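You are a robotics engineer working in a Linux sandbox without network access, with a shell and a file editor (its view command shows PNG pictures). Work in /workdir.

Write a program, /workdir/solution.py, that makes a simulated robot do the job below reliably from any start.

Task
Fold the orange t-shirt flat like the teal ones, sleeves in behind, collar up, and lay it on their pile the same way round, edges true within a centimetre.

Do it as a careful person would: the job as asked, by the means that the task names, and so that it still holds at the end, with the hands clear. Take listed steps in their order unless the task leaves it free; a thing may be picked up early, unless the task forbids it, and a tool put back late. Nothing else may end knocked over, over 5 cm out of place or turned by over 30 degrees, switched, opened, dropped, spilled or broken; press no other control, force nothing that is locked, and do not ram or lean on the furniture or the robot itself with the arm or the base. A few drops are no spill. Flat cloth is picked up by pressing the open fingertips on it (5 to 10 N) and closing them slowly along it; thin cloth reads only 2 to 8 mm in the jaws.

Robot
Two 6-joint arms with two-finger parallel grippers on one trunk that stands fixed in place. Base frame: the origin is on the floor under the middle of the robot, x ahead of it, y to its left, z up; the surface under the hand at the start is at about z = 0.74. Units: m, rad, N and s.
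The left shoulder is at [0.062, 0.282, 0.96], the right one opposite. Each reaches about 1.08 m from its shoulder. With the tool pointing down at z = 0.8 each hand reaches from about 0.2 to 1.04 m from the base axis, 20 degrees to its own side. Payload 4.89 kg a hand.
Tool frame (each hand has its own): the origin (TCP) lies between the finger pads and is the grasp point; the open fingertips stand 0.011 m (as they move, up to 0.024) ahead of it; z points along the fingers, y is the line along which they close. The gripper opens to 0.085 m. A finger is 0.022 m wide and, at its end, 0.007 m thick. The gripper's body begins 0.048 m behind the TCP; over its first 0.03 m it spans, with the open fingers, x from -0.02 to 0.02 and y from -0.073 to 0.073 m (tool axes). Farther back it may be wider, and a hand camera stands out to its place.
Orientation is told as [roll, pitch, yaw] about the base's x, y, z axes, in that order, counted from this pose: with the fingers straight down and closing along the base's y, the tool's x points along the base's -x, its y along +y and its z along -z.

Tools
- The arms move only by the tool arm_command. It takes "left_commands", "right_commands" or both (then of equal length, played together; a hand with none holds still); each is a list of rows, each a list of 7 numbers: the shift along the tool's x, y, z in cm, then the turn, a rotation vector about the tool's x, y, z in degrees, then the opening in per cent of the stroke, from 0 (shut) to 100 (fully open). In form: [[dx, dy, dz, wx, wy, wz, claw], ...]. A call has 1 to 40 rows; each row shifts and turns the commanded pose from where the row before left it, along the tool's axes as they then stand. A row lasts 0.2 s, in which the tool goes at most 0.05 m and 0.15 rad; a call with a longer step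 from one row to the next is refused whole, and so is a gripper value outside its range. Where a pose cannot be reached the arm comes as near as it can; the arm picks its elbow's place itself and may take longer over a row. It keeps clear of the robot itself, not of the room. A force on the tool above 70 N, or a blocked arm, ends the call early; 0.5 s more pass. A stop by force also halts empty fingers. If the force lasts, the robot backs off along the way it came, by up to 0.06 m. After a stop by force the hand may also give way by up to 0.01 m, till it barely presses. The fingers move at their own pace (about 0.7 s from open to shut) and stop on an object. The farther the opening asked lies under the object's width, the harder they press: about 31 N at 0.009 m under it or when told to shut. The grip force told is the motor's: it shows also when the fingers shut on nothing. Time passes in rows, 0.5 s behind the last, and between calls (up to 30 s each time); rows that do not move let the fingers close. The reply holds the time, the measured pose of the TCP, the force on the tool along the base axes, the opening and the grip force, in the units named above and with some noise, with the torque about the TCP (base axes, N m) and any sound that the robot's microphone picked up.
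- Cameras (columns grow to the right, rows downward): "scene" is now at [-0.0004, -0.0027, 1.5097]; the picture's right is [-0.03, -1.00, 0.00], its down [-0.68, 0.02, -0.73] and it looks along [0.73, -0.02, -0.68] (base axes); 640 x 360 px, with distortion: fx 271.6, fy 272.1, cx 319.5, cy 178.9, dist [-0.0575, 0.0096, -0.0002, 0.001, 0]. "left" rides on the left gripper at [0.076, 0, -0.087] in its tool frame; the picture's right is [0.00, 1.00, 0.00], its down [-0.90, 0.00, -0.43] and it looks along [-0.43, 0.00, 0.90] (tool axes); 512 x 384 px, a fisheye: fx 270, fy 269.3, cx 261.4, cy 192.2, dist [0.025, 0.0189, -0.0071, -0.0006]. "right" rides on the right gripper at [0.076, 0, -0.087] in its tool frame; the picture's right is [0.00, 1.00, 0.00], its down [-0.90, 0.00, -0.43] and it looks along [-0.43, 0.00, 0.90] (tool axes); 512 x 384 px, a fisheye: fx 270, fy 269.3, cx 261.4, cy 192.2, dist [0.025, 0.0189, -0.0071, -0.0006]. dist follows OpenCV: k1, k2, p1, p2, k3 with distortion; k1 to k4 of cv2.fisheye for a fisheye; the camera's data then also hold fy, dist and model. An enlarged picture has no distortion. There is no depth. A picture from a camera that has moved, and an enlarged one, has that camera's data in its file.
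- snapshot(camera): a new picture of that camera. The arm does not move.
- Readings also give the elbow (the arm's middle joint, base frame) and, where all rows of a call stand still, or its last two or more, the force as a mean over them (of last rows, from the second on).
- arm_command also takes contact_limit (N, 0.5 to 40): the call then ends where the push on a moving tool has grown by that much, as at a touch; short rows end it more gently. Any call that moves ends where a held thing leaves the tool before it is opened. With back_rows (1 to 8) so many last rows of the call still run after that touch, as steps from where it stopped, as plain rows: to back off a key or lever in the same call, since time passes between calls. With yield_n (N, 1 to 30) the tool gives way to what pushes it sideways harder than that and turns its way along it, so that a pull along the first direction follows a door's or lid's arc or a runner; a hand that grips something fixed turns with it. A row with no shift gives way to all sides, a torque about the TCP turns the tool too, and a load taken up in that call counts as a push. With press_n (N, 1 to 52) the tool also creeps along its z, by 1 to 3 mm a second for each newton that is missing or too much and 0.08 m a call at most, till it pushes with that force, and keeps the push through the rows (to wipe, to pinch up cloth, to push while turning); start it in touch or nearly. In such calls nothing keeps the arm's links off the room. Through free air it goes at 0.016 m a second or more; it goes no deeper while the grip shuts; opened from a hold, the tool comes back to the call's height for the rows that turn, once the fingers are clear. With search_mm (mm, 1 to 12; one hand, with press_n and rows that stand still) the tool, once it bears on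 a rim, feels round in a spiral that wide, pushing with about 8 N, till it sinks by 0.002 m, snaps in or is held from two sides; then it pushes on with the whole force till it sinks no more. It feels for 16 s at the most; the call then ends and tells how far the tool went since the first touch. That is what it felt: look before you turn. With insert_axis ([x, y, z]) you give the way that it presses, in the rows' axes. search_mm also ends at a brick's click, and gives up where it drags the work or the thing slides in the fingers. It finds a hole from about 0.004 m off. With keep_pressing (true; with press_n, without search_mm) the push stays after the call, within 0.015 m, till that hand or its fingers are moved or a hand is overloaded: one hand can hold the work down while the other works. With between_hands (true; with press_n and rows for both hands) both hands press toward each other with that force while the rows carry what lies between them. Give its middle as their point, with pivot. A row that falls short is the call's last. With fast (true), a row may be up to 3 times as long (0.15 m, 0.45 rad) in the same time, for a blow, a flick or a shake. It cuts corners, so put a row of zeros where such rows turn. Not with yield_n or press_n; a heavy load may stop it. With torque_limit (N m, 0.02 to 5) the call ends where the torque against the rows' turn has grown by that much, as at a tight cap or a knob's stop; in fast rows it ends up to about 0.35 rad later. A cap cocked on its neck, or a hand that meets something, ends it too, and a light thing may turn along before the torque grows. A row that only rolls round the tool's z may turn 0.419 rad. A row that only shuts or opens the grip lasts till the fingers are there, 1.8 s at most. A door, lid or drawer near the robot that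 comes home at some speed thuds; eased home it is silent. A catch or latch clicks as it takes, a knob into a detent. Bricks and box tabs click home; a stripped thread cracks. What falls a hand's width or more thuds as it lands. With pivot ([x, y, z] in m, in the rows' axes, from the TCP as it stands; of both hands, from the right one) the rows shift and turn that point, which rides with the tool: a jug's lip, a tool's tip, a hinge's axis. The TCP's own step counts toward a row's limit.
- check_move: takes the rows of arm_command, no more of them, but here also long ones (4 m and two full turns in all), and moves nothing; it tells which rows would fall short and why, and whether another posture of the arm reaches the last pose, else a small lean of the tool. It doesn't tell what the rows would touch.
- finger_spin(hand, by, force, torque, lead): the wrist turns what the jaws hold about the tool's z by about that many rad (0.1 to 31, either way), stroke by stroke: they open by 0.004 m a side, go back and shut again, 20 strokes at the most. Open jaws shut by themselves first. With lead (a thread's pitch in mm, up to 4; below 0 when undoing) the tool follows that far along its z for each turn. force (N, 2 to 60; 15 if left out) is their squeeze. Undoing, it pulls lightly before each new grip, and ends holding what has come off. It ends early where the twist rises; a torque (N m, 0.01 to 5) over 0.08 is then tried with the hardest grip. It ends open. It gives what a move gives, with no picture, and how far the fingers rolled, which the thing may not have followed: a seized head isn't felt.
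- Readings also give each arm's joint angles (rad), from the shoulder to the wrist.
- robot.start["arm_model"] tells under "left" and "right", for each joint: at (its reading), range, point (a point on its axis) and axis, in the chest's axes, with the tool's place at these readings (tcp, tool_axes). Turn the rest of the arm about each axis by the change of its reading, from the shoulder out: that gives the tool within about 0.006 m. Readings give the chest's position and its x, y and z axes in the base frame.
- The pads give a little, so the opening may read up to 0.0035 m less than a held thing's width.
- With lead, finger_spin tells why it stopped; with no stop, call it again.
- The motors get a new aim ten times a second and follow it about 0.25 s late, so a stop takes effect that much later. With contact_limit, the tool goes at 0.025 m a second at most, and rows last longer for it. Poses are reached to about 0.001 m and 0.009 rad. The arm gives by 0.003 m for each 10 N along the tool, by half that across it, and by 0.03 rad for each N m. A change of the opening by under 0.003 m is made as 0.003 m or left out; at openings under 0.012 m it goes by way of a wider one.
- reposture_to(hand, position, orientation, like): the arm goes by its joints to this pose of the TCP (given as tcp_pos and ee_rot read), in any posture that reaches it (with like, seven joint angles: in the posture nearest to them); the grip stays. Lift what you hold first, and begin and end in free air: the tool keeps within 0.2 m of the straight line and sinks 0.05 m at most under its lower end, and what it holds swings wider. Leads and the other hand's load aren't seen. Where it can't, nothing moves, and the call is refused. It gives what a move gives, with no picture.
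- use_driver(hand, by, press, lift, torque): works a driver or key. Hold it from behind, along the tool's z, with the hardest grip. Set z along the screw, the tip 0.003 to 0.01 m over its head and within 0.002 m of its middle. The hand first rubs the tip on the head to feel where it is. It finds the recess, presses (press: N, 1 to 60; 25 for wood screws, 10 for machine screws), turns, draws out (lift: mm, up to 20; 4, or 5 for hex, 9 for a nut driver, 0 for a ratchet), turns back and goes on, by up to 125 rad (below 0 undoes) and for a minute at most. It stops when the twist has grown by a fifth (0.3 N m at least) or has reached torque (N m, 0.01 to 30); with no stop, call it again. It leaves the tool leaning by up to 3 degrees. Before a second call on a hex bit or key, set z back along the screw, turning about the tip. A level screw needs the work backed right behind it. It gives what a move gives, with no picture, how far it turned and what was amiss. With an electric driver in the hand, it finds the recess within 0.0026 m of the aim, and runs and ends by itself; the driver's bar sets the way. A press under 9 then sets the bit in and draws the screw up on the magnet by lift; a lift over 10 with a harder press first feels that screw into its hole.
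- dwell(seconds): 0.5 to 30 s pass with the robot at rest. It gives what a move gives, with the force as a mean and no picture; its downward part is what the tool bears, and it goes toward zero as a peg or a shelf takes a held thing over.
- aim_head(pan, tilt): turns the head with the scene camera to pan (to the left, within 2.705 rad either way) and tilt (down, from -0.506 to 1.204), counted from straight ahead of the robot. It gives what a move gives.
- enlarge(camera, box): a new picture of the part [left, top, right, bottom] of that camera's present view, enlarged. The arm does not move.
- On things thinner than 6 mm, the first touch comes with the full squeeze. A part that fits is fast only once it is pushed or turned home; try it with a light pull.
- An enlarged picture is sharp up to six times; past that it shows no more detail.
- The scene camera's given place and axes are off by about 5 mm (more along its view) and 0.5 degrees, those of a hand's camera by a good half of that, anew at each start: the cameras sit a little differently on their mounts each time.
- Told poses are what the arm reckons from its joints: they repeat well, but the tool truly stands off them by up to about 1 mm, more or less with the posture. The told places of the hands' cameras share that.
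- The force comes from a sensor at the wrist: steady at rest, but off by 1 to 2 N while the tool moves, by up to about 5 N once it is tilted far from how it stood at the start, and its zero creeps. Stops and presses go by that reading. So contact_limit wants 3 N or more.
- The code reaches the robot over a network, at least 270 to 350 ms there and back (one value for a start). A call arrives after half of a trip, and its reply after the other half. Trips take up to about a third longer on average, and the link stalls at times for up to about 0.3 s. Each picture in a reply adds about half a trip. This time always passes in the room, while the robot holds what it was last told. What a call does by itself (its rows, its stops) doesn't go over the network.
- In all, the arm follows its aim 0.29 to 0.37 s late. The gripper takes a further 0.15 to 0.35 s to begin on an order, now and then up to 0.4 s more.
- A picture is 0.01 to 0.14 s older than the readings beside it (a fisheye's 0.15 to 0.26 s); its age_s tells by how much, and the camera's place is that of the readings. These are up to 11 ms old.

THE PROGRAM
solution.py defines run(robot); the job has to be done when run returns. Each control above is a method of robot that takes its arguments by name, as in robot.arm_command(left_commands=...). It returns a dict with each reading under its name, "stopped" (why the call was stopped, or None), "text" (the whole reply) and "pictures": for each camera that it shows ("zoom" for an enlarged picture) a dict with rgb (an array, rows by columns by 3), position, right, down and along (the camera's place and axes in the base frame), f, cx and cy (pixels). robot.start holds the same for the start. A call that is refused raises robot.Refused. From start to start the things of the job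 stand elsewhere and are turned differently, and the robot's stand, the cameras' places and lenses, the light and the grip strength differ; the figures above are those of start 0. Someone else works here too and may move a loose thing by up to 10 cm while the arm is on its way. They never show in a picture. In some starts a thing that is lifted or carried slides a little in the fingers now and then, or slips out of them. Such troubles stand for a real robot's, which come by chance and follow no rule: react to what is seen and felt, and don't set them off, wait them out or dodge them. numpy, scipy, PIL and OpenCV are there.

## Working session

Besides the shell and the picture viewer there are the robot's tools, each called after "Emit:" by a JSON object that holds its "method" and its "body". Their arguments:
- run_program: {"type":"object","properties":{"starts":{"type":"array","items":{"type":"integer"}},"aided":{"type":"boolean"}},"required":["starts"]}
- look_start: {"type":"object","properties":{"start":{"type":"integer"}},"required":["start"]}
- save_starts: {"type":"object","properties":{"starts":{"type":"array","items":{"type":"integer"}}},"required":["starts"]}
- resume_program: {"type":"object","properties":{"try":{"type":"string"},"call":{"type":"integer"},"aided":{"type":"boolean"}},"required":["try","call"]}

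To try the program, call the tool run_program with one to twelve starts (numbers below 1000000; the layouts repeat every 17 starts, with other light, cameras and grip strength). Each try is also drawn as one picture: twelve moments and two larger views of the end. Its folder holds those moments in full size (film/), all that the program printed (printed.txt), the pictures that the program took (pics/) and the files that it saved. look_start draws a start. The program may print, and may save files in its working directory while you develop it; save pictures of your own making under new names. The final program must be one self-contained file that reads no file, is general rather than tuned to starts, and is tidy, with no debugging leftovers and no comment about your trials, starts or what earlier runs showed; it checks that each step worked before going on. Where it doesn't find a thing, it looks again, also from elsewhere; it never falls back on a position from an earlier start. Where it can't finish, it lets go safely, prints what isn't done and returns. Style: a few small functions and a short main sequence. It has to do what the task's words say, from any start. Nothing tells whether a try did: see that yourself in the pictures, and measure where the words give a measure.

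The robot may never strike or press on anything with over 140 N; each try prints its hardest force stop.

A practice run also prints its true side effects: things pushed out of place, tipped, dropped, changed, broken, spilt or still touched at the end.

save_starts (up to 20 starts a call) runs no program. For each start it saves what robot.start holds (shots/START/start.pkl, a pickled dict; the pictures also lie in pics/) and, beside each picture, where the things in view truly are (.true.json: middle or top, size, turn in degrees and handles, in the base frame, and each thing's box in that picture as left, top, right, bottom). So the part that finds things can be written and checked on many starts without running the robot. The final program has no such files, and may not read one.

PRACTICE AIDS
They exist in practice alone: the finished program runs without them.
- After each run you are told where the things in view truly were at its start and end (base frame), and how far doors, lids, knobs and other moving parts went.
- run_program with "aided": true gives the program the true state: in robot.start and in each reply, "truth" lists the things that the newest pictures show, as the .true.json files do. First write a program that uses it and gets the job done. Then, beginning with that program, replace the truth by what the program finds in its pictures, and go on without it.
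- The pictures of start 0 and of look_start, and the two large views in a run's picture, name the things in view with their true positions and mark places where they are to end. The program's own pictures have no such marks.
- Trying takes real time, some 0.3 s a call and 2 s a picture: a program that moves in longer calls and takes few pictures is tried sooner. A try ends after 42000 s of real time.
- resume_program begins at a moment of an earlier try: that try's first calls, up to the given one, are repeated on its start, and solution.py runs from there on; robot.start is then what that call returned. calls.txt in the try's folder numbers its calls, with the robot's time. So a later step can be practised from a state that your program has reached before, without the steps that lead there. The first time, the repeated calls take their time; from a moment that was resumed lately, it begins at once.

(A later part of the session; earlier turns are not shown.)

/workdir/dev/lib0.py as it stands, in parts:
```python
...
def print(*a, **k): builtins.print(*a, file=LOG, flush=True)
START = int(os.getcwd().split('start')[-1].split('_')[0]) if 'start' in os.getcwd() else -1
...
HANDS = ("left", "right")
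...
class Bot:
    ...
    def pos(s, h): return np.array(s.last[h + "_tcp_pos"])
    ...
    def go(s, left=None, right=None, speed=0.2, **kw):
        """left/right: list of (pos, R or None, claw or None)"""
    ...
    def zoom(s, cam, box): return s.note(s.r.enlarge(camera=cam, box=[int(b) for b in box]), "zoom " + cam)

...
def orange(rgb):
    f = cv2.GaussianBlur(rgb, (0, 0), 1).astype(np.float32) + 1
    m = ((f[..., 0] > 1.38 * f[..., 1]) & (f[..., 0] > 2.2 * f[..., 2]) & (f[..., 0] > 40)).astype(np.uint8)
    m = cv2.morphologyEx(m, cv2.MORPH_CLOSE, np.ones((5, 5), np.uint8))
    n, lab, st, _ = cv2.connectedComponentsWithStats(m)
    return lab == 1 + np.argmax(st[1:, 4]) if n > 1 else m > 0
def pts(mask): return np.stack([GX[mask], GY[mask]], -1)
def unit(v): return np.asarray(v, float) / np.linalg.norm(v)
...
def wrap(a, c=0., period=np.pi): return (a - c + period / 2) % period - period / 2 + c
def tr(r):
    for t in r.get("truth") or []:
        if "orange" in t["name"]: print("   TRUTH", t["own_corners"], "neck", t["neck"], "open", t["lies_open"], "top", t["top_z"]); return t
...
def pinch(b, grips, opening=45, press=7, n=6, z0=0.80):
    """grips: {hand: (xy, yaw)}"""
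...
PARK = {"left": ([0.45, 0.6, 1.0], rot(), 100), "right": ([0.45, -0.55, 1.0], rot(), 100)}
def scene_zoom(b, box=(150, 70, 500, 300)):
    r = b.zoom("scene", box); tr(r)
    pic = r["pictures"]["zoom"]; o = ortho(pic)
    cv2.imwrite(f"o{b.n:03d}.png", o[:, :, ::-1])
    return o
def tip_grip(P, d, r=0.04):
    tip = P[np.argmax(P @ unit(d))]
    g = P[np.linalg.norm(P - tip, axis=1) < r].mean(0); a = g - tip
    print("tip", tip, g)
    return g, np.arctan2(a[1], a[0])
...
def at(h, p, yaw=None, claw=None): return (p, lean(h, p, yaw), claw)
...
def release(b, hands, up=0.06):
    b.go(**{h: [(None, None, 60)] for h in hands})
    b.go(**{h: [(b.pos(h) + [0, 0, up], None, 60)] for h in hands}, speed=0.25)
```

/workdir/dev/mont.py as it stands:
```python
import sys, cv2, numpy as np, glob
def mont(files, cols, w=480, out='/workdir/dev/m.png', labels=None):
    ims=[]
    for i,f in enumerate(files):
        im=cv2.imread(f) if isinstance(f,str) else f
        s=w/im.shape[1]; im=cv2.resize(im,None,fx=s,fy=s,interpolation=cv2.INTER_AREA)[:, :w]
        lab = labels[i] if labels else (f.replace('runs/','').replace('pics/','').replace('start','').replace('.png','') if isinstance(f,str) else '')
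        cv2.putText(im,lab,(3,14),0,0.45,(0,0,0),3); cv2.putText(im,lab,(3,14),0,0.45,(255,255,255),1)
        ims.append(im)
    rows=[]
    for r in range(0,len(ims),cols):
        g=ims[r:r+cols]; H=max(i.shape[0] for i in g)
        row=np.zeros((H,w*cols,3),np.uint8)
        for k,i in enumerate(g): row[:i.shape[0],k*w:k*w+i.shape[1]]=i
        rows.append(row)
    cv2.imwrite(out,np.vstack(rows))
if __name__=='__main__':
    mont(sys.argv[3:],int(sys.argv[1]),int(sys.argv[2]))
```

Emit:
{"method": "run_program", "body": {"starts": [0,1,2,3,5,6,7,8,10,11,12,15], "aided": true}}

```text
start 0: the program ran to its end; ended at 79 s after 31 calls; force stops 0; side effects: none; picture: runs/004_start0/film.png
truly, at the start (base frame, m): orange t-shirt middle [0.793, -0.017, 0.766], its own corners (two of the hem, then the upper outer ends) [[0.812, -0.019, 0.741], [0.767, 0.03, 0.741], [0.738, 0.061, 0.745], [0.873, -0.075, 0.741]], the middle of its top edge [0.769, 0.096, 0.741], 24% lying open; folded teal t-shirt middle [0.834, -0.398, 0.771], turned -72.0 degrees; folded teal t-shirt middle [0.832, -0.391, 0.75], turned -75.0 degrees
truly, at the end (base frame, m): orange t-shirt middle [0.571, 0.166, 0.747], its own corners (two of the hem, then the upper outer ends) [[0.472, 0.422, 0.77], [0.652, 0.2, 0.762], [0.484, -0.089, 0.741], [0.761, 0.275, 0.744]], the middle of its top edge [0.646, 0.037, 0.742], 62% lying open
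/workdir/runs/004_start0

start 1: the program ran to its end; ended at 94 s after 34 calls; force stops 0; side effects: none; picture: runs/004_start1/film.png
truly, at the start (base frame, m): orange t-shirt middle [0.775, 0.002, 0.766], its own corners (two of the hem, then the upper outer ends) [[0.789, -0.011, 0.741], [0.778, 0.055, 0.741], [0.771, 0.097, 0.745], [0.809, -0.091, 0.741]], the middle of its top edge [0.817, 0.109, 0.741], 24% lying open; folded teal t-shirt middle [0.966, -0.341, 0.771], turned -117.0 degrees; folded teal t-shirt middle [0.964, -0.333, 0.75], turned -120.0 degrees
truly, at the end (base frame, m): orange t-shirt middle [0.559, 0.172, 0.748], its own corners (two of the hem, then the upper outer ends) [[0.5, 0.385, 0.779], [0.654, 0.223, 0.756], [0.506, -0.085, 0.748], [0.72, 0.278, 0.741]], the middle of its top edge [0.624, 0.039, 0.742], 55% lying open
/workdir/runs/004_start1

start 2: the program ran to its end; ended at 86 s after 31 calls; force stops 0; side effects: none; picture: runs/004_start2/film.png
truly, at the start (base frame, m): orange t-shirt middle [0.781, -0.048, 0.766], its own corners (two of the hem, then the upper outer ends) [[0.795, -0.061, 0.741], [0.786, 0.005, 0.741], [0.781, 0.047, 0.745], [0.813, -0.142, 0.741]], the middle of its top edge [0.826, 0.058, 0.741], 24% lying open; folded teal t-shirt middle [0.794, -0.349, 0.771], turned -116.0 degrees; folded teal t-shirt middle [0.793, -0.34, 0.75], turned -119.0 degrees
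truly, at the end (base frame, m): orange t-shirt middle [0.552, 0.192, 0.746], its own corners (two of the hem, then the upper outer ends) [[0.513, 0.453, 0.75], [0.657, 0.198, 0.75], [0.432, -0.053, 0.755], [0.711, 0.302, 0.741]], the middle of its top edge [0.632, 0.059, 0.742], 59% lying open
/workdir/runs/004_start2

start 3: the program ran to its end; ended at 96 s after 34 calls; force stops 0; side effects: none; picture: runs/004_start3/film.png
truly, at the start (base frame, m): orange t-shirt middle [0.77, 0.046, 0.766], its own corners (two of the hem, then the upper outer ends) [[0.788, 0.04, 0.741], [0.751, 0.096, 0.741], [0.728, 0.132, 0.745], [0.839, -0.024, 0.741]], the middle of its top edge [0.765, 0.161, 0.741], 24% lying open; folded teal t-shirt middle [0.778, -0.332, 0.771], turned -91.0 degrees; folded teal t-shirt middle [0.776, -0.33, 0.75], turned -93.0 degrees
truly, at the end (base frame, m): orange t-shirt middle [0.553, 0.165, 0.748], its own corners (two of the hem, then the upper outer ends) [[0.518, 0.385, 0.77], [0.653, 0.18, 0.756], [0.479, -0.097, 0.754], [0.702, 0.296, 0.741]], the middle of its top edge [0.641, 0.046, 0.742], 54% lying open
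/workdir/runs/004_start3

start 5: the program ran to its end; ended at 84 s after 34 calls; force stops 0; side effects: none; picture: runs/004_start5/film.png
truly, at the start (base frame, m): orange t-shirt middle [0.839, -0.106, 0.766], its own corners (two of the hem, then the upper outer ends) [[0.856, -0.113, 0.741], [0.826, -0.054, 0.741], [0.807, -0.016, 0.745], [0.9, -0.183, 0.741]], the middle of its top edge [0.846, 0.009, 0.741], 24% lying open
truly, at the end (base frame, m): orange t-shirt middle [0.549, 0.173, 0.738], its own corners (two of the hem, then the upper outer ends) [[0.461, 0.441, 0.712], [0.639, 0.218, 0.756], [0.468, -0.071, 0.683], [0.709, 0.273, 0.741]], the middle of its top edge [0.628, 0.039, 0.742], 56% lying open
/workdir/runs/004_start5

start 6: the program ran to its end; ended at 76 s after 31 calls; force stops 0; side effects: none; picture: runs/004_start6/film.png
truly, at the start (base frame, m): orange t-shirt middle [0.774, -0.025, 0.766], its own corners (two of the hem, then the upper outer ends) [[0.792, -0.03, 0.741], [0.755, 0.025, 0.741], [0.731, 0.06, 0.745], [0.844, -0.095, 0.741]], the middle of its top edge [0.767, 0.09, 0.741], 24% lying open
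truly, at the end (base frame, m): orange t-shirt middle [0.557, 0.183, 0.747], its own corners (two of the hem, then the upper outer ends) [[0.511, 0.373, 0.773], [0.644, 0.204, 0.759], [0.435, -0.047, 0.751], [0.75, 0.283, 0.742]], the middle of its top edge [0.634, 0.047, 0.742], 60% lying open
/workdir/runs/004_start6

start 7: the program ran to its end; ended at 90 s after 34 calls; force stops 0; side effects: none; picture: runs/004_start7/film.png
truly, at the start (base frame, m): orange t-shirt middle [0.836, -0.104, 0.766], its own corners (two of the hem, then the upper outer ends) [[0.852, -0.112, 0.741], [0.825, -0.051, 0.741], [0.807, -0.013, 0.745], [0.893, -0.184, 0.741]], the middle of its top edge [0.848, 0.011, 0.741], 24% lying open; folded teal t-shirt middle [0.831, -0.569, 0.771], turned -83.0 degrees; folded teal t-shirt middle [0.831, -0.562, 0.75], turned -86.0 degrees
truly, at the end (base frame, m): orange t-shirt middle [0.563, 0.17, 0.746], its own corners (two of the hem, then the upper outer ends) [[0.498, 0.419, 0.778], [0.663, 0.2, 0.754], [0.473, -0.082, 0.719], [0.737, 0.286, 0.744]], the middle of its top edge [0.643, 0.04, 0.742], 56% lying open; folded teal t-shirt middle [0.831, -0.569, 0.771], turned -83.0 degrees
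/workdir/runs/004_start7

start 8: the program ran to its end; ended at 79 s after 31 calls; force stops 0; side effects: paw tee on the floor; picture: runs/004_start8/film.png
truly, at the start (base frame, m): orange t-shirt middle [0.823, -0.104, 0.766], its own corners (two of the hem, then the upper outer ends) [[0.838, -0.115, 0.741], [0.822, -0.05, 0.741], [0.812, -0.009, 0.745], [0.865, -0.194, 0.741]], the middle of its top edge [0.857, 0.006, 0.741], 24% lying open
truly, at the end (base frame, m): orange t-shirt middle [0.486, 0.145, 0.014], its own corners (two of the hem, then the upper outer ends) [[0.581, 0.348, 0.006], [0.416, 0.226, 0.002], [0.569, -0.039, 0.003], [0.343, 0.132, 0.001]], the middle of its top edge [0.523, -0.003, 0.041], 35% lying open
/workdir/runs/004_start8

start 10: the program ran to its end; ended at 86 s after 31 calls; force stops 0; side effects: none; picture: runs/004_start10/film.png
truly, at the start (base frame, m): orange t-shirt middle [0.765, -0.087, 0.766], its own corners (two of the hem, then the upper outer ends) [[0.78, -0.098, 0.741], [0.765, -0.033, 0.741], [0.755, 0.008, 0.745], [0.806, -0.176, 0.741]], the middle of its top edge [0.799, 0.024, 0.741], 24% lying open; folded teal t-shirt middle [0.72, -0.494, 0.771], turned -87.0 degrees; folded teal t-shirt middle [0.72, -0.489, 0.75], turned -89.0 degrees
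truly, at the end (base frame, m): orange t-shirt middle [0.555, 0.171, 0.749], its own corners (two of the hem, then the upper outer ends) [[0.526, 0.349, 0.783], [0.577, 0.206, 0.741], [0.501, -0.082, 0.751], [0.751, 0.274, 0.744]], the middle of its top edge [0.631, 0.041, 0.742], 57% lying open; folded teal t-shirt middle [0.72, -0.494, 0.771], turned -87.0 degrees; folded teal t-shirt middle [0.72, -0.489, 0.75], turned -89.0 degrees
/workdir/runs/004_start10

start 11: the program ran to its end; ended at 92 s after 34 calls; force stops 0; side effects: none; picture: runs/004_start11/film.png
truly, at the start (base frame, m): orange t-shirt middle [0.848, -0.148, 0.766], its own corners (two of the hem, then the upper outer ends) [[0.863, -0.16, 0.741], [0.85, -0.094, 0.741], [0.842, -0.053, 0.745], [0.886, -0.239, 0.741]], the middle of its top edge [0.887, -0.039, 0.741], 24% lying open; folded teal t-shirt middle [0.83, -0.51, 0.771], turned -93.0 degrees; folded teal t-shirt middle [0.828, -0.51, 0.75], turned -95.0 degrees
truly, at the end (base frame, m): orange t-shirt middle [0.558, 0.182, 0.749], its own corners (two of the hem, then the upper outer ends) [[0.502, 0.323, 0.767], [0.633, 0.177, 0.756], [0.46, -0.069, 0.746], [0.694, 0.315, 0.741]], the middle of its top edge [0.642, 0.064, 0.742], 55% lying open; folded teal t-shirt middle [0.83, -0.51, 0.771], turned -93.0 degrees
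/workdir/runs/004_start11

start 12: the program ran to its end; ended at 80 s after 31 calls; force stops 0; side effects: none; picture: runs/004_start12/film.png
truly, at the start (base frame, m): orange t-shirt middle [0.85, -0.078, 0.766], its own corners (two of the hem, then the upper outer ends) [[0.865, -0.09, 0.741], [0.849, -0.025, 0.741], [0.839, 0.016, 0.745], [0.892, -0.168, 0.741]], the middle of its top edge [0.883, 0.032, 0.741], 24% lying open
truly, at the end (base frame, m): orange t-shirt middle [0.56, 0.173, 0.747], its own corners (two of the hem, then the upper outer ends) [[0.505, 0.381, 0.787], [0.642, 0.204, 0.753], [0.485, -0.083, 0.746], [0.737, 0.287, 0.743]], the middle of its top edge [0.632, 0.051, 0.742], 60% lying open
/workdir/runs/004_start12

start 15: the program ran to its end; ended at 93 s after 34 calls; force stops 0; side effects: none; picture: runs/004_start15/film.png
truly, at the start (base frame, m): orange t-shirt middle [0.82, 0.064, 0.766], its own corners (two of the hem, then the upper outer ends) [[0.835, 0.052, 0.741], [0.822, 0.118, 0.741], [0.814, 0.159, 0.745], [0.858, -0.027, 0.741]], the middle of its top edge [0.859, 0.173, 0.741], 24% lying open; folded teal t-shirt middle [0.831, -0.273, 0.771], turned -82.0 degrees; folded teal t-shirt middle [0.831, -0.265, 0.75], turned -85.0 degrees
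truly, at the end (base frame, m): orange t-shirt middle [0.563, 0.148, 0.748], its own corners (two of the hem, then the upper outer ends) [[0.48, 0.345, 0.789], [0.654, 0.193, 0.762], [0.509, -0.104, 0.752], [0.706, 0.279, 0.742]], the middle of its top edge [0.672, 0.027, 0.742], 57% lying open
/workdir/runs/004_start15
```

```bash
cd /workdir; for d in runs/004*; do tail -2 $d/log.txt | head -1 | cut -c1-50; grep "^D" $d/log.txt | tr '\n' ' '; done; cut -c1-200 runs/004_start0/log.txt; python3 - <<'EOF'
import glob,sys; sys.path.insert(0,'dev')
from mont import *
fs=[sorted(glob.glob(d+'/o*.png'))[-1] for d in sorted(glob.glob('runs/004*'))]
mont([cv2.imread(f)[130:425,150:570] for f in fs],4,480,labels=fs)
EOF
```

```text
[31] zoom scene wall 1673.4 t=None stop=None 
D 0.3657076017804388 D 0.4460316692792116 [34] zoom scene wall 1966.6 t=None stop=None 
D 0.41113002809330296 D 0.49191582613288626 [31] zoom scene wall 1775.3 t=None stop=None 
D 0.35887185735301114 D 0.43931279289362835 [34] zoom scene wall 1890.2 t=None stop=None 
D 0.33961407509112457 D 0.4185052090476294 [31] zoom scene wall 1746.5 t=None stop=None 
D 0.37523471321294355 D 0.4543168387810428 [34] zoom scene wall 1893.4 t=None stop=None 
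D 0.3944473222117245 D 0.46950788065803545 [31] zoom scene wall 1842.3 t=None stop=None 
D 0.41189447677773006 D 0.4908132944409717 [34] zoom scene wall 1904.8 t=None stop=None 
D 0.3751831019648939 D 0.4554102765638914 [34] zoom scene wall 1832.4 t=None stop=None 
D 0.3844030306852432 D 0.462921699642607 [31] zoom scene wall 1659.3 t=None stop=None 
D 0.36082129926045114 D 0.4378080058655848 [34] zoom scene wall 1850.3 t=None stop=None 
D 0.3823122545773284 D 0.4603019552424256 [31] zoom scene wall 1775.4 t=None stop=None 
D 0.377633221525861 D 0.45791371457950464 [1] go8 wall 6.1 t=2.5 stop=None  l:[0.4498, 0.5997, 0.9997] [-0.002, -0.002, 0.0] F[0.1, -0.8, 0.4] w0.0851 r:[0.4506, -0.5502, 1.0001] [0.002, 0.0, -0.002] F[-0.1, 0.2, -0.3] w0.0851
[2] head wall 9.0 t=4.0 stop=None  l:[0.4502, 0.5998, 0.9998] [0.0, 0.0, 0.0] F[-0.1, -0.8, 0.3] w0.0851 r:[0.4507, -0.5501, 1.0002] [0.0, 0.0, -0.002] F[0.0, 0.1, -0.1] w0.0851
[3] zoom scene wall 10.9 t=None stop=None 
   TRUTH [[0.812, -0.019, 0.741], [0.767, 0.03, 0.741], [0.738, 0.061, 0.745], [0.873, -0.075, 0.741]] neck [0.769, 0.096, 0.741] open 0.24 top 0.813
tip [0.72  0.112] [0.7336803  0.09315242]
[4] go17 wall 30.4 t=8.8 stop=None  l:[0.7335, 0.0929, 0.7723] [-0.002, 0.004, -0.943] F[0.5, -0.2, 0.6] w0.0388 r:[0.4506, -0.5501, 1.0002] [0.0, 0.0, -0.002] F[-0.2, -0.1, -0.2] w0.0851
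[5] go5 wall 76.0 t=10.4 stop=stopped in row 3 (left hand): the force on the too  l:[0.7337, 0.0933, 0.7641] [0.0, 0.002, -0.943] F[0.3, -0.3, 1.8] w0.0388 r:[0.4507, -0.5501, 1.0002] [0.0, 0.0, -0.00
[6] close wall 315.7 t=18.1 stop=None  l:[0.7344, 0.0931, 0.7655] [0.002, -0.002, -0.941] F[1.4, 1.3, 6.9] w0.0044 r:[0.4505, -0.5501, 1.0002] [0.0, 0.0, -0.002] F[-0.3, 0.2, 0.0] w0.0851
['t: 18.1']
[7] go11 wall 402.5 t=21.2 stop=None  l:[0.5994, 0.0009, 1.2657] [0.012, -0.043, -0.939] F[1.0, -0.1, -1.6] w0.0044 r:[0.451, -0.55, 1.0] [0.0, 0.0, -0.002] F[-0.4, 0.1, 0.0] w0.0851
[8] zoom scene wall 411.3 t=None stop=None 
   TRUTH [[0.677, -0.04, 0.866], [0.633, -0.002, 0.903], [0.564, -0.036, 1.092], [0.633, 0.035, 1.005]] neck [0.603, -0.01, 1.232] open 0.1 top 1.278
[9] go14 wall 501.9 t=25.5 stop=None  l:[0.603, 0.4486, 0.8189] [-0.003, -0.009, -0.948] F[0.6, 0.2, 1.4] w0.0044 r:[0.4506, -0.5502, 1.0001] [0.0, 0.0, -0.002] F[0.0, 0.3, 0.3] w0.0851
[10] zoom scene wall 511.4 t=None stop=None 
   TRUTH [[0.687, 0.028, 0.744], [0.637, 0.115, 0.742], [0.569, 0.295, 0.741], [0.659, 0.243, 0.741]] neck [0.616, 0.44, 0.778] open 0.39 top 0.832
tip [0.676 0.036] [0.66749206 0.05632804]
[11] go1 wall 555.6 t=28.0 stop=None  l:[0.6032, 0.4482, 0.819] [-0.002, -0.005, -0.948] F[1.2, 0.5, 0.7] w0.0517 r:[0.4506, -0.5501, 1.0002] [0.0, 0.0, -0.002] F[-0.1, 0.0, -0.1] w0.0851
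[12] go2 wall 558.4 t=29.3 stop=None  l:[0.603, 0.448, 0.8793] [0.0, -0.005, -0.948] F[-0.1, -0.2, 0.8] w0.0517 r:[0.4508, -0.55, 1.0001] [0.0, 0.0, -0.002] F[-0.3, -0.1, 0.6] w0.0851
[13] go12 wall 570.0 t=32.6 stop=None  l:[0.6683, 0.0566, 0.7723] [0.0, 0.002, -1.171] F[0.1, 0.3, 0.4] w0.0384 r:[0.4506, -0.5499, 1.0003] [0.0, 0.0, -0.002] F[-0.3, 0.0, 0.0] w0.0851
[14] go5 wall 602.6 t=34.2 stop=stopped in row 3 (left hand): the force on the too  l:[0.669, 0.0567, 0.7652] [0.0, 0.002, -1.169] F[0.5, 0.1, 2.9] w0.0384 r:[0.4507, -0.5499, 1.0002] [0.0, 0.0, -0.00
[15] close wall 770.3 t=42.1 stop=None  l:[0.6691, 0.0561, 0.7664] [0.002, -0.003, -1.171] F[-0.6, 0.8, 6.9] w0.0044 r:[0.4506, -0.5499, 1.0002] [0.0, 0.0, -0.002] F[0.1, -0.1, -0.2] w0.0851
['t: 42.1']
[16] go14 wall 846.9 t=45.9 stop=None  l:[0.5997, -0.0804, 1.3962] [0.246, -0.494, -1.234] F[0.2, 0.1, 0.8] w0.004 r:[0.4509, -0.5499, 1.0001] [0.0, 0.0, -0.002] F[-0.3, 0.0, 0.0] w0.0851
[17] zoom scene wall 854.4 t=None stop=None 
   TRUTH [[0.611, -0.116, 1.399], [0.647, -0.11, 1.117], [0.553, -0.065, 0.895], [0.625, -0.096, 1.044]] neck [0.646, -0.084, 0.959] open 0.11 top 1.403
[18] go16 wall 943.8 t=50.5 stop=None  l:[0.601, 0.5003, 0.9006] [-0.003, -0.005, -1.175] F[0.9, -0.7, 0.6] w0.004 r:[0.4506, -0.55, 1.0001] [0.0, 0.0, -0.002] F[-0.4, -0.2, -0.1] w0.0851
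[19] zoom scene wall 952.8 t=None stop=None 
   TRUTH [[0.61, 0.467, 0.886], [0.607, 0.319, 0.768], [0.555, 0.141, 0.741], [0.594, 0.256, 0.779]] neck [0.644, 0.182, 0.762] open 0.32 top 0.893
tip [0.546 0.14 ] [0.55384466 0.16202589]
[20] go21 wall 1109.6 t=56.2 stop=None  l:[0.6012, 0.4999, 0.9005] [-0.002, -0.004, -1.173] F[0.3, -0.5, 0.1] w0.004 r:[0.5535, 0.1628, 0.7719] [-0.003, 0.003, 1.229] F[-0.4, 0.5, 0.9] w0.038
[21] go5 wall 1156.9 t=57.7 stop=stopped in row 3 (right hand): the force on the to  l:[0.6013, 0.4998, 0.9005] [-0.002, -0.004, -1.175] F[0.5, -1.1, -0.5] w0.004 r:[0.5539, 0.1626, 0.7653] [-0.007, 0
[22] close wall 1279.1 t=61.2 stop=None  l:[0.6012, 0.4998, 0.9005] [-0.002, -0.004, -1.173] F[0.7, -0.8, -0.2] w0.004 r:[0.5544, 0.1628, 0.7664] [-0.007, -0.002, 1.225] F[0.7, -0.5, 6.2] w0.0044
['t: 61.2']
D 0.3657076017804388
[23] go10 wall 1389.1 t=64.2 stop=None  l:[0.6203, 0.3127, 1.1989] [-0.002, -0.002, -1.173] F[0.0, -0.3, -0.7] w0.004 r:[0.6235, -0.0138, 1.1953] [0.01, 0.003, 1.225] F[0.2, 0.5, -0.3] w0.0044
[24] go6 wall 1488.9 t=67.5 stop=None  l:[0.6198, 0.3725, 1.1991] [0.0, 0.001, -1.173] F[1.1, -1.6, 0.2] w0.0044 r:[0.6238, -0.0735, 1.1956] [0.01, 0.0, 1.227] F[-0.3, 1.6, -0.3] w0.0044
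D 0.4460316692792116
[25] zoom scene wall 1498.2 t=None stop=None 
   TRUTH [[0.629, 0.339, 1.185], [0.651, 0.2, 1.012], [0.613, -0.09, 1.17], [0.66, 0.283, 0.872]] neck [0.641, 0.038, 0.967] open 0.17 top 1.192
[26] go15 wall 1608.8 t=71.9 stop=None  l:[0.4999, 0.3681, 0.8002] [0.002, 0.001, -1.173] F[0.0, -0.2, 0.4] w0.004 r:[0.5003, -0.0693, 0.7999] [-0.005, 0.003, 1.231] F[0.2, 1.1, 0.6] w0.0044
[27] zoom scene wall 1618.9 t=None stop=None 
   TRUTH [[0.509, 0.335, 0.787], [0.651, 0.201, 0.763], [0.49, -0.087, 0.774], [0.761, 0.275, 0.744]] neck [0.646, 0.037, 0.742] open 0.57 top 0.794
[28] go1 wall 1663.4 t=74.3 stop=None  l:[0.5004, 0.368, 0.8007] [0.0, 0.001, -1.173] F[0.3, 0.6, 0.6] w0.0511 r:[0.5008, -0.0691, 0.8004] [-0.004, 0.003, 1.231] F[0.2, 0.3, 0.4] w0.0511
[29] go2 wall 1666.6 t=75.7 stop=None  l:[0.5001, 0.3681, 0.8603] [0.002, 0.001, -1.173] F[-0.3, 0.3, -1.2] w0.0511 r:[0.5009, -0.0691, 0.8602] [-0.004, 0.001, 1.231] F[0.0, 0.2, 0.0] w0.0511
[30] go11 wall 1672.1 t=78.8 stop=None  l:[0.4505, 0.6011, 1.0002] [0.0, 0.0, -0.002] F[0.3, 0.6, -0.8] w0.0851 r:[0.4479, -0.5497, 1.0] [0.003, 0.001, -0.003] F[0.4, 0.6, -0.1] w0.0851
[31] zoom scene wall 1673.4 t=None stop=None 
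   TRUTH [[0.472, 0.422, 0.77], [0.652, 0.2, 0.762], [0.484, -0.089, 0.741], [0.761, 0.275, 0.744]] neck [0.646, 0.037, 0.742] open 0.62 top 0.776
```

View /workdir/dev/m.png

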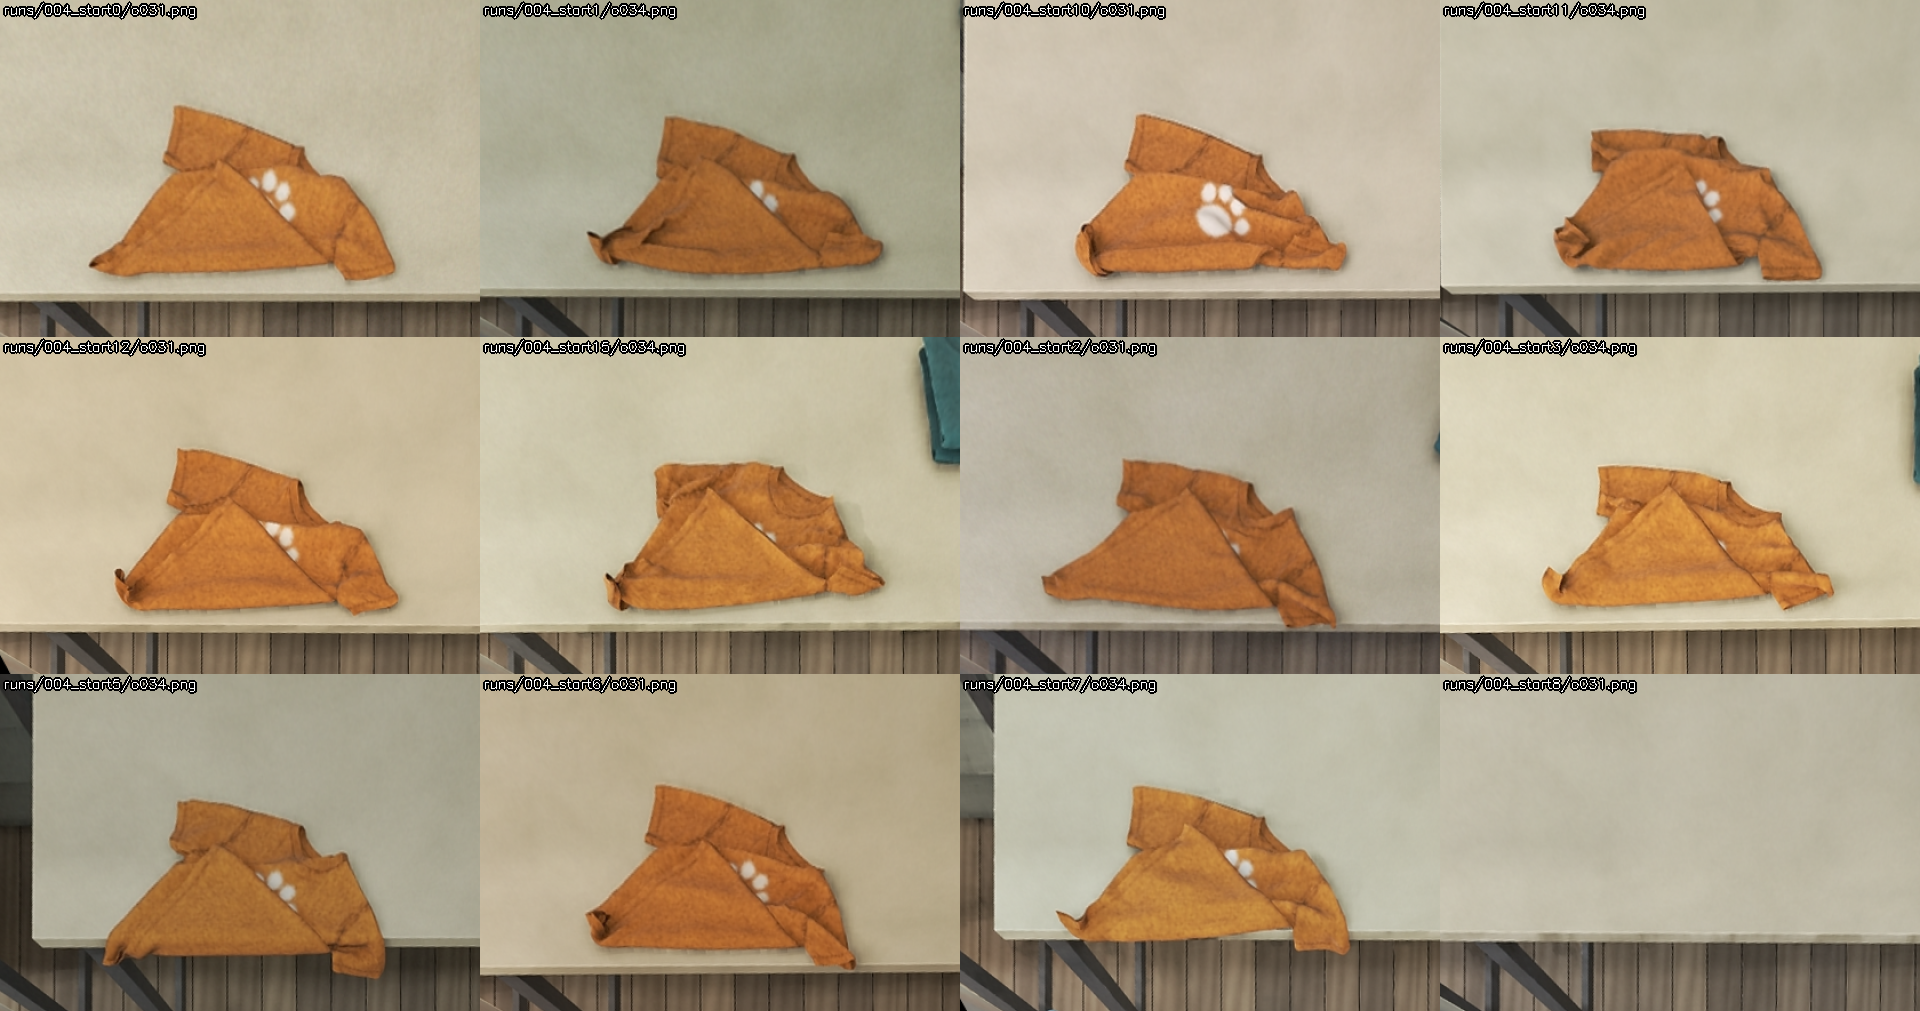

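```bash
cd /workdir; python3 - <<'EOF'
import glob,pickle
for d in sorted(glob.glob('runs/004*')):
    L=pickle.load(open(d+'/log.pkl','rb')); t=0; out=[]
    for w,r in L:
        if 't' in r:
            if w=='close': out.append((round(r['t']-t,1), r['left_gripper_width'], r['left_gripper_force'], r['right_gripper_width']))
            t=r['t']
    print(d,out)
L=pickle.load(open('runs/004_start0/log.pkl','rb'))
print(L[5][1]['text'][-700:])
EOF
ls runs/004_start0/pics/*.png | tr '\n' ' ' | sed 's/runs.004_start0.pics.//g'; python3 dev/mont.py 4 480 $(ls runs/004_start8/pics/*zoom.png | tail -3) $(ls runs/004_start8/film/*|tail -1) $(ls runs/004_start0/pics/*zoom.png | tail -5 | head -4)
```

```text
runs/004_start0 [(7.7, 0.0044, 10.6, 0.0851), (7.9, 0.0044, 8.4, 0.0851), (3.5, 0.004, 8.0, 0.0044)]
runs/004_start1 [(7.6, 0.0064, 12.4, 0.0851), (8.0, 0.0039, 5.1, 0.0851), (7.9, 0.0039, 4.6, 0.0036)]
runs/004_start10 [(8.1, 0.005, 6.8, 0.0851), (7.7, 0.0043, 7.4, 0.0851), (7.8, 0.0043, 7.2, 0.004)]
runs/004_start11 [(3.6, 0.0024, 43.4, 0.0851), (7.8, 0.0053, 7.9, 0.0851), (8.0, 0.0053, 7.3, 0.0035)]
runs/004_start12 [(3.7, 0.0044, 35.6, 0.0853), (8.3, 0.0036, 35.7, 0.0853), (7.6, 0.0036, 35.7, 0.0039)]
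runs/004_start15 [(7.3, 0.0042, 5.3, 0.0851), (8.1, 0.0042, 8.2, 0.0851), (8.0, 0.0042, 7.8, 0.0046)]
runs/004_start2 [(7.8, 0.0047, 9.9, 0.0851), (7.8, 0.0032, 6.8, 0.0851), (8.0, 0.0032, 6.4, 0.0036)]
runs/004_start3 [(7.5, 0.0036, 3.7, 0.0851), (7.6, 0.0053, 4.4, 0.0851), (7.9, 0.005, 3.1, 0.0036)]
runs/004_start5 [(3.7, 0.0044, 38.4, 0.0853), (4.1, 0.0036, 38.8, 0.0853), (7.4, 0.0036, 39.1, 0.004)]
runs/004_start6 [(3.8, 0.004, 33.6, 0.0851), (3.7, 0.004, 34.0, 0.0851), (4.0, 0.004, 33.7, 0.0036)]
runs/004_start7 [(3.8, 0.0045, 19.5, 0.0852), (8.1, 0.0045, 4.8, 0.0852), (7.9, 0.0039, 4.3, 0.0048)]
runs/004_start8 [(4.4, 0.0041, 24.4, 0.0853), (3.5, 0.0036, 24.1, 0.0853), (7.5, 0.0036, 23.4, 0.0048)]
_gripper_width: 0.0044
left_gripper_force: 10.6
left_joint angles: [0.272, 0.855, 0.0, 1.349, 2.206, 1.571, -0.668]
left_elbow: [0.3671, 0.3271, 1.239]
right_tcp_pos: [0.4505, -0.5501, 1.0002]
right_ee_rot: [0.0, 0.0, -0.002]
right_ft_force: [-0.3, 0.2, 0.0]
right_mean force: [-0.42, 0.01, 0.09]
right_wrist_torque: [-0.04, -0.04, 0.01]
right_gripper_width: 0.0851
right_gripper_force: 0.0
right_joint angles: [-0.653, -0.187, 0.0, 2.11, 1.923, 1.571, -0.651]
right_elbow: [0.0019, -0.3669, 1.378]
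left joints allow a turn about the tool's z of: [2.269, -3.665]
chest position: [0.0, 0.0002, 0.96]
chest axes: [[1.0, 0.0, 0.0001], [0.0, 1.0, 0.0], [-0.0001, 0.0, 1.0]]
head pan, tilt: [0.099, 0.848]
000_left.png 000_right.png 000_scene.png 003_zoom.png 010_zoom.png 013_zoom.png 022_zoom.png 025_zoom.png 034_zoom.png 036_zoom.png 041_zoom.png 
```

View /workdir/dev/m.png

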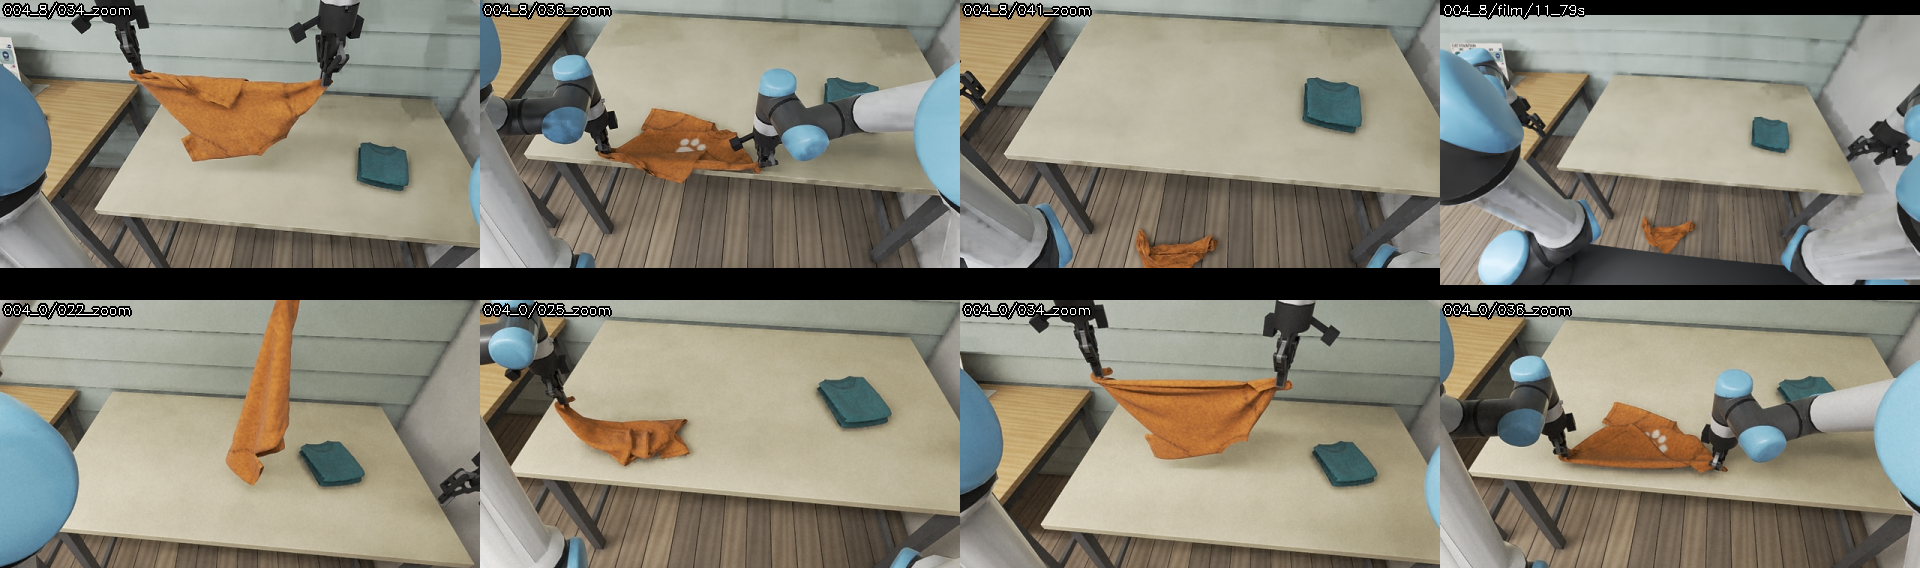

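```bash
cd /workdir; python3 - <<'EOF'
import glob,pickle,numpy as np
A=[]
for d in sorted(glob.glob('runs/004*')):
    L=pickle.load(open(d+'/log.pkl','rb'))
    for i,(w,r) in enumerate(L):
        for t in r.get('truth') or []:
            if 'orange' in t['name']:
                A.append(t['own_corners']+[t['neck']])
                if d.endswith('t0') and 5<i<12: print(i,w,t['neck'])
A=np.array(A); N='H0 H1 S0 S1 N'.split()
for i in range(5):
    for j in range(i): 
        D=np.sort(np.linalg.norm(A[:,i]-A[:,j],axis=1)); print(N[j],N[i],D[-1].round(3),D[-10].round(3))
import cv2
im=cv2.imread('runs/004_start0/o031.png')[200:400,210:520]
cv2.imwrite('dev/m.png',cv2.resize(im,None,fx=3,fy=3,interpolation=cv2.INTER_CUBIC))
L=pickle.load(open('runs/002_start0/log.pkl','rb'))
print([(w,r.get('left_gripper_force')) for w,r in L])
EOF
```

```text
6 go11 [0.604, -0.009, 1.231]
7 zoom scene [0.603, -0.01, 1.232]
8 go14 [0.616, 0.44, 0.778]
9 zoom scene [0.616, 0.44, 0.778]
10 go1 [0.639, 0.441, 0.742]
11 go2 [0.639, 0.441, 0.742]
H0 H1 0.305 0.293
H0 S0 0.522 0.512
H1 S0 0.371 0.353
H0 S1 0.36 0.351
H1 S1 0.298 0.218
S0 S1 0.492 0.48
H0 N 0.448 0.443
H1 N 0.41 0.385
S0 N 0.252 0.245
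S1 N 0.264 0.264
[('go9', 0.1), ('snap left', None), ('snap right', None), ('zoom left', None), ('zoom right', None), ('go6', 0.1), ('go4', 0.7), ('go1', 5.7), ('go12', 4.9), ('snap scene', None), ('zoom scene', None)]
```

View /workdir/dev/m.png

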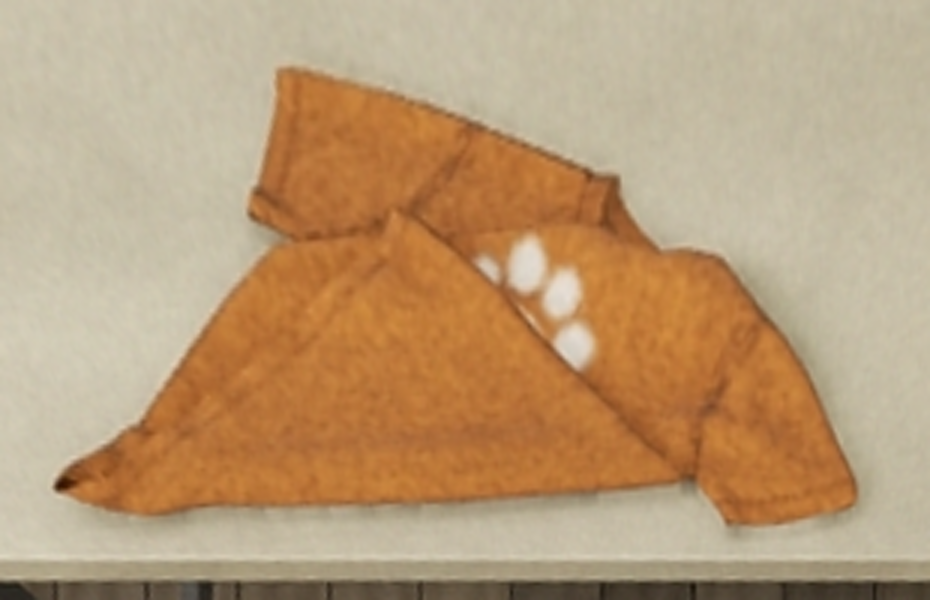

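```bash
cd /workdir; cat >> dev/lib0.py <<'EOF'
def keys(b):
    t = [t for t in b.last["truth"] if "orange" in t["name"]][0]
    return [np.array(p[:2]) for p in t["own_corners"] + [t["neck"]]]
def taut(b, more=0.06, lim=3):
    u = unit(b.pos("left") - b.pos("right"))
    b.go(left=[(b.pos("left") + more * u, None, None)], right=[(b.pos("right") - more * u, None, None)], contact_limit=lim, speed=0.05)
    D = np.linalg.norm(b.pos("left") - b.pos("right")); print("D", D)
    return D
def both(b, way, yc, D, yl=-np.pi / 2, yr=np.pi / 2, speed=0.25):
    b.go(left=[at("left", [x, yc + D / 2, z], yl) for x, z in way], right=[at("right", [x, yc - D / 2, z], yr) for x, z in way], speed=speed)
def park(b): b.go(left=[PARK["left"]], right=[PARK["right"]], speed=0.25)
EOF
cat > dev/e4.py <<'EOF'
def run(robot):
    b = Bot(robot)
    P = pts(orange(scene_zoom(b)))
    H0, H1, S0, S1, N = keys(b)
    if START == 12:
        release(b, ["left"])
        g, a = tip_grip(P, [1, 0.5])
        pinch(b, {"left": (g, wrap(a, -1.2))}, n=3)
        D = 0.42
    else:
        release(b, ["left", "right"])
        H0, H1, S0, S1, N = keys(b)
        gs = {}
        for h, S in (("left", S1), ("right", S0)):
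            e = unit(N - S); n = np.array([-e[1], e[0]]); n *= np.sign(n @ (P.mean(0) - S))
            q = S + 0.5 * (N - S); band = P[np.abs((P - q) @ e) < 0.005]; q = band[np.argmin(band @ n)]
            gs[h] = (q + 0.012 * n, wrap(np.arctan2(e[1], e[0]) + np.pi / 2 - np.pi / 2, -1.2 if h == "left" else 1.2))
        print(gs)
        pinch(b, gs, n=3)
        D = 0.22
    b.go(**{h: [(b.pos(h) + [0, 0, 0.08], None, None)] for h in HANDS})
    both(b, [(0.7, 1.25)], 0.08, D)
    D = taut(b) - 0.01
    tr(b.zoom("scene", [150, 0, 450, 260]))
    both(b, [(0.94, 1.2), (0.94, 1.17), (0.75, 0.97), (0.6, 0.81), (0.52, 0.775)], 0.08, D)
    scene_zoom(b)
    release(b, HANDS); park(b)
    scene_zoom(b)
EOF
cat dev/lib0.py dev/e4.py > solution.py; sed -n 26,28p runs/004_start12/calls.txt
```

```text
26 72.9 s arm_command
27 73.2 s enlarge
28 75.1 s arm_command
```

Emit:
{"method": "resume_program", "body": {"try": "004_start12", "call": 26, "aided": true}}

```text
start 12: the program ran to its end; ended at 109 s after 16 calls; force stops 0; side effects: none; picture: runs/005_start12/film.png
truly, at the start (base frame, m): orange t-shirt middle [0.85, -0.078, 0.766], its own corners (two of the hem, then the upper outer ends) [[0.865, -0.09, 0.741], [0.849, -0.025, 0.741], [0.839, 0.016, 0.745], [0.892, -0.168, 0.741]], the middle of its top edge [0.883, 0.032, 0.741], 24% lying open
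truly, at the end (base frame, m): orange t-shirt middle [0.602, 0.096, 0.746], its own corners (two of the hem, then the upper outer ends) [[0.817, 0.234, 0.745], [0.784, -0.074, 0.742], [0.519, -0.138, 0.75], [0.525, 0.341, 0.754]], the middle of its top edge [0.593, 0.1, 0.746], 71% lying open
```

```bash
cd /workdir; ls runs | tail -3
```

```text
004_start7
004_start8
005_start12
```

```bash
cd /workdir; cut -c1-210 runs/005_start12/log.txt; cat runs/005_start12/calls.txt | sed -n '1p;$p'; python3 dev/mont.py 2 800 $(ls runs/005_start12/pics/*zoom.png | tail -3) $(ls runs/005_start12/o*.png | tail -1)
```

```text
[1] zoom scene wall 6.2 t=None stop=None 
   TRUTH [[0.502, 0.355, 0.783], [0.642, 0.205, 0.753], [0.498, -0.081, 0.776], [0.737, 0.287, 0.743]] neck [0.632, 0.051, 0.742] open 0.55 top 0.796
[2] go1 wall 42.5 t=75.1 stop=None  l:[0.499, 0.373, 0.8004] [-0.002, 0.0, -1.262] F[-0.3, -0.1, -0.2] w0.0507 r:[0.5007, -0.0738, 0.8007] [-0.002, 0.005, 1.276] F[-0.1, 0.6, 0.4] w0.0039
[3] go2 wall 68.7 t=76.5 stop=None  l:[0.4987, 0.3732, 0.8605] [0.0, 0.0, -1.262] F[-0.3, 0.0, -0.9] w0.0507 r:[0.5007, -0.0738, 0.8007] [-0.002, 0.005, 1.276] F[0.1, 0.5, 0.7] w0.0039
tip [0.742 0.288] [0.72433133 0.27240361]
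[4] go11 wall 126.2 t=79.6 stop=None  l:[0.7245, 0.2716, 0.7707] [-0.003, -0.005, -2.424] F[-0.2, 0.1, 0.3] w0.038 r:[0.5007, -0.0738, 0.8007] [-0.002, 0.005, 1.276] F[0.2, 0.6, 0.5] w0.0039
[5] go5 wall 152.6 t=81.1 stop=stopped in row 3 (left hand): the force on the too  l:[0.7244, 0.2717, 0.7653] [-0.003, -0.005, -2.423] F[-0.3, 0.1, 2.1] w0.038 r:[0.5007, -0.0739, 0.8007] [-0.002, 0.005, 1.276]
[6] close wall 313.1 t=89.1 stop=None  l:[0.725, 0.2719, 0.7664] [-0.002, 0.002, -2.423] F[-1.6, 0.7, 6.9] w0.0036 r:[0.5005, -0.0739, 0.8008] [-0.002, 0.005, 1.276] F[0.3, 0.8, 0.5] w0.0039
['t: 89.1']
[7] go2 wall 340.2 t=90.4 stop=None  l:[0.724, 0.2717, 0.8425] [-0.002, 0.0, -2.423] F[0.0, -0.3, -0.9] w0.0036 r:[0.5006, -0.0741, 0.8803] [-0.002, 0.005, 1.276] F[-0.1, 1.0, -0.2] w0.0039
[8] go9 wall 390.0 t=93.2 stop=None  l:[0.6992, 0.2906, 1.2506] [0.002, -0.001, -1.566] F[-0.6, 0.9, -0.5] w0.0036 r:[0.6996, -0.1299, 1.2503] [-0.045, -0.017, 1.572] F[-0.8, 1.2, -0.2] w0.0039
[9] go6 wall 433.5 t=95.8 stop=stopped in row 5 (right hand): the force on the to  l:[0.7, 0.3237, 1.2508] [0.002, -0.003, -1.567] F[-0.8, -2.3, -1.1] w0.0036 r:[0.7003, -0.1632, 1.2499] [-0.046, -0.019, 1.572]
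D 0.4869009242135406
[10] zoom scene wall 439.6 t=None stop=None 
   TRUTH [[0.695, 0.24, 0.926], [0.681, -0.068, 0.94], [0.701, -0.169, 1.225], [0.706, 0.345, 1.225]] neck [0.706, 0.086, 1.162] open 0.12 top 1.245
[11] go19 wall 523.6 t=101.2 stop=None  l:[0.5186, 0.3186, 0.775] [0.002, -0.002, -1.573] F[0.2, -0.2, 0.0] w0.0036 r:[0.5193, -0.157, 0.7753] [-0.003, 0.002, 1.575] F[0.2, 2.0, 0.6] w0.0039
[12] zoom scene wall 530.3 t=None stop=None 
   TRUTH [[0.814, 0.233, 0.747], [0.791, -0.067, 0.742], [0.519, -0.164, 0.749], [0.527, 0.338, 0.75]] neck [0.592, 0.088, 0.749] open 0.69 top 0.777
[13] go1 wall 559.1 t=103.6 stop=None  l:[0.5187, 0.3189, 0.775] [0.0, 0.0, -1.573] F[-0.4, 0.6, 0.1] w0.0507 r:[0.5195, -0.1576, 0.7755] [-0.003, 0.0, 1.575] F[-0.6, 0.9, 0.0] w0.0512
[14] go2 wall 562.6 t=105.0 stop=None  l:[0.5187, 0.3191, 0.8352] [0.002, 0.0, -1.573] F[-0.3, 0.4, 0.0] w0.0507 r:[0.5197, -0.1575, 0.8356] [-0.003, 0.0, 1.575] F[-0.1, 0.5, -0.4] w0.0512
[15] go12 wall 567.4 t=108.5 stop=None  l:[0.45, 0.5995, 0.9999] [0.004, 0.002, 0.002] F[-0.7, 0.2, -0.2] w0.0853 r:[0.4489, -0.5505, 0.9993] [0.0, 0.002, -0.003] F[0.4, 1.0, 0.3] w0.0848
[16] zoom scene wall 568.9 t=None stop=None 
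   TRUTH [[0.817, 0.234, 0.745], [0.784, -0.074, 0.742], [0.519, -0.138, 0.75], [0.525, 0.341, 0.754]] neck [0.593, 0.1, 0.746] open 0.71 top 0.766
1 2.6 s arm_command
42 108.7 s enlarge
```

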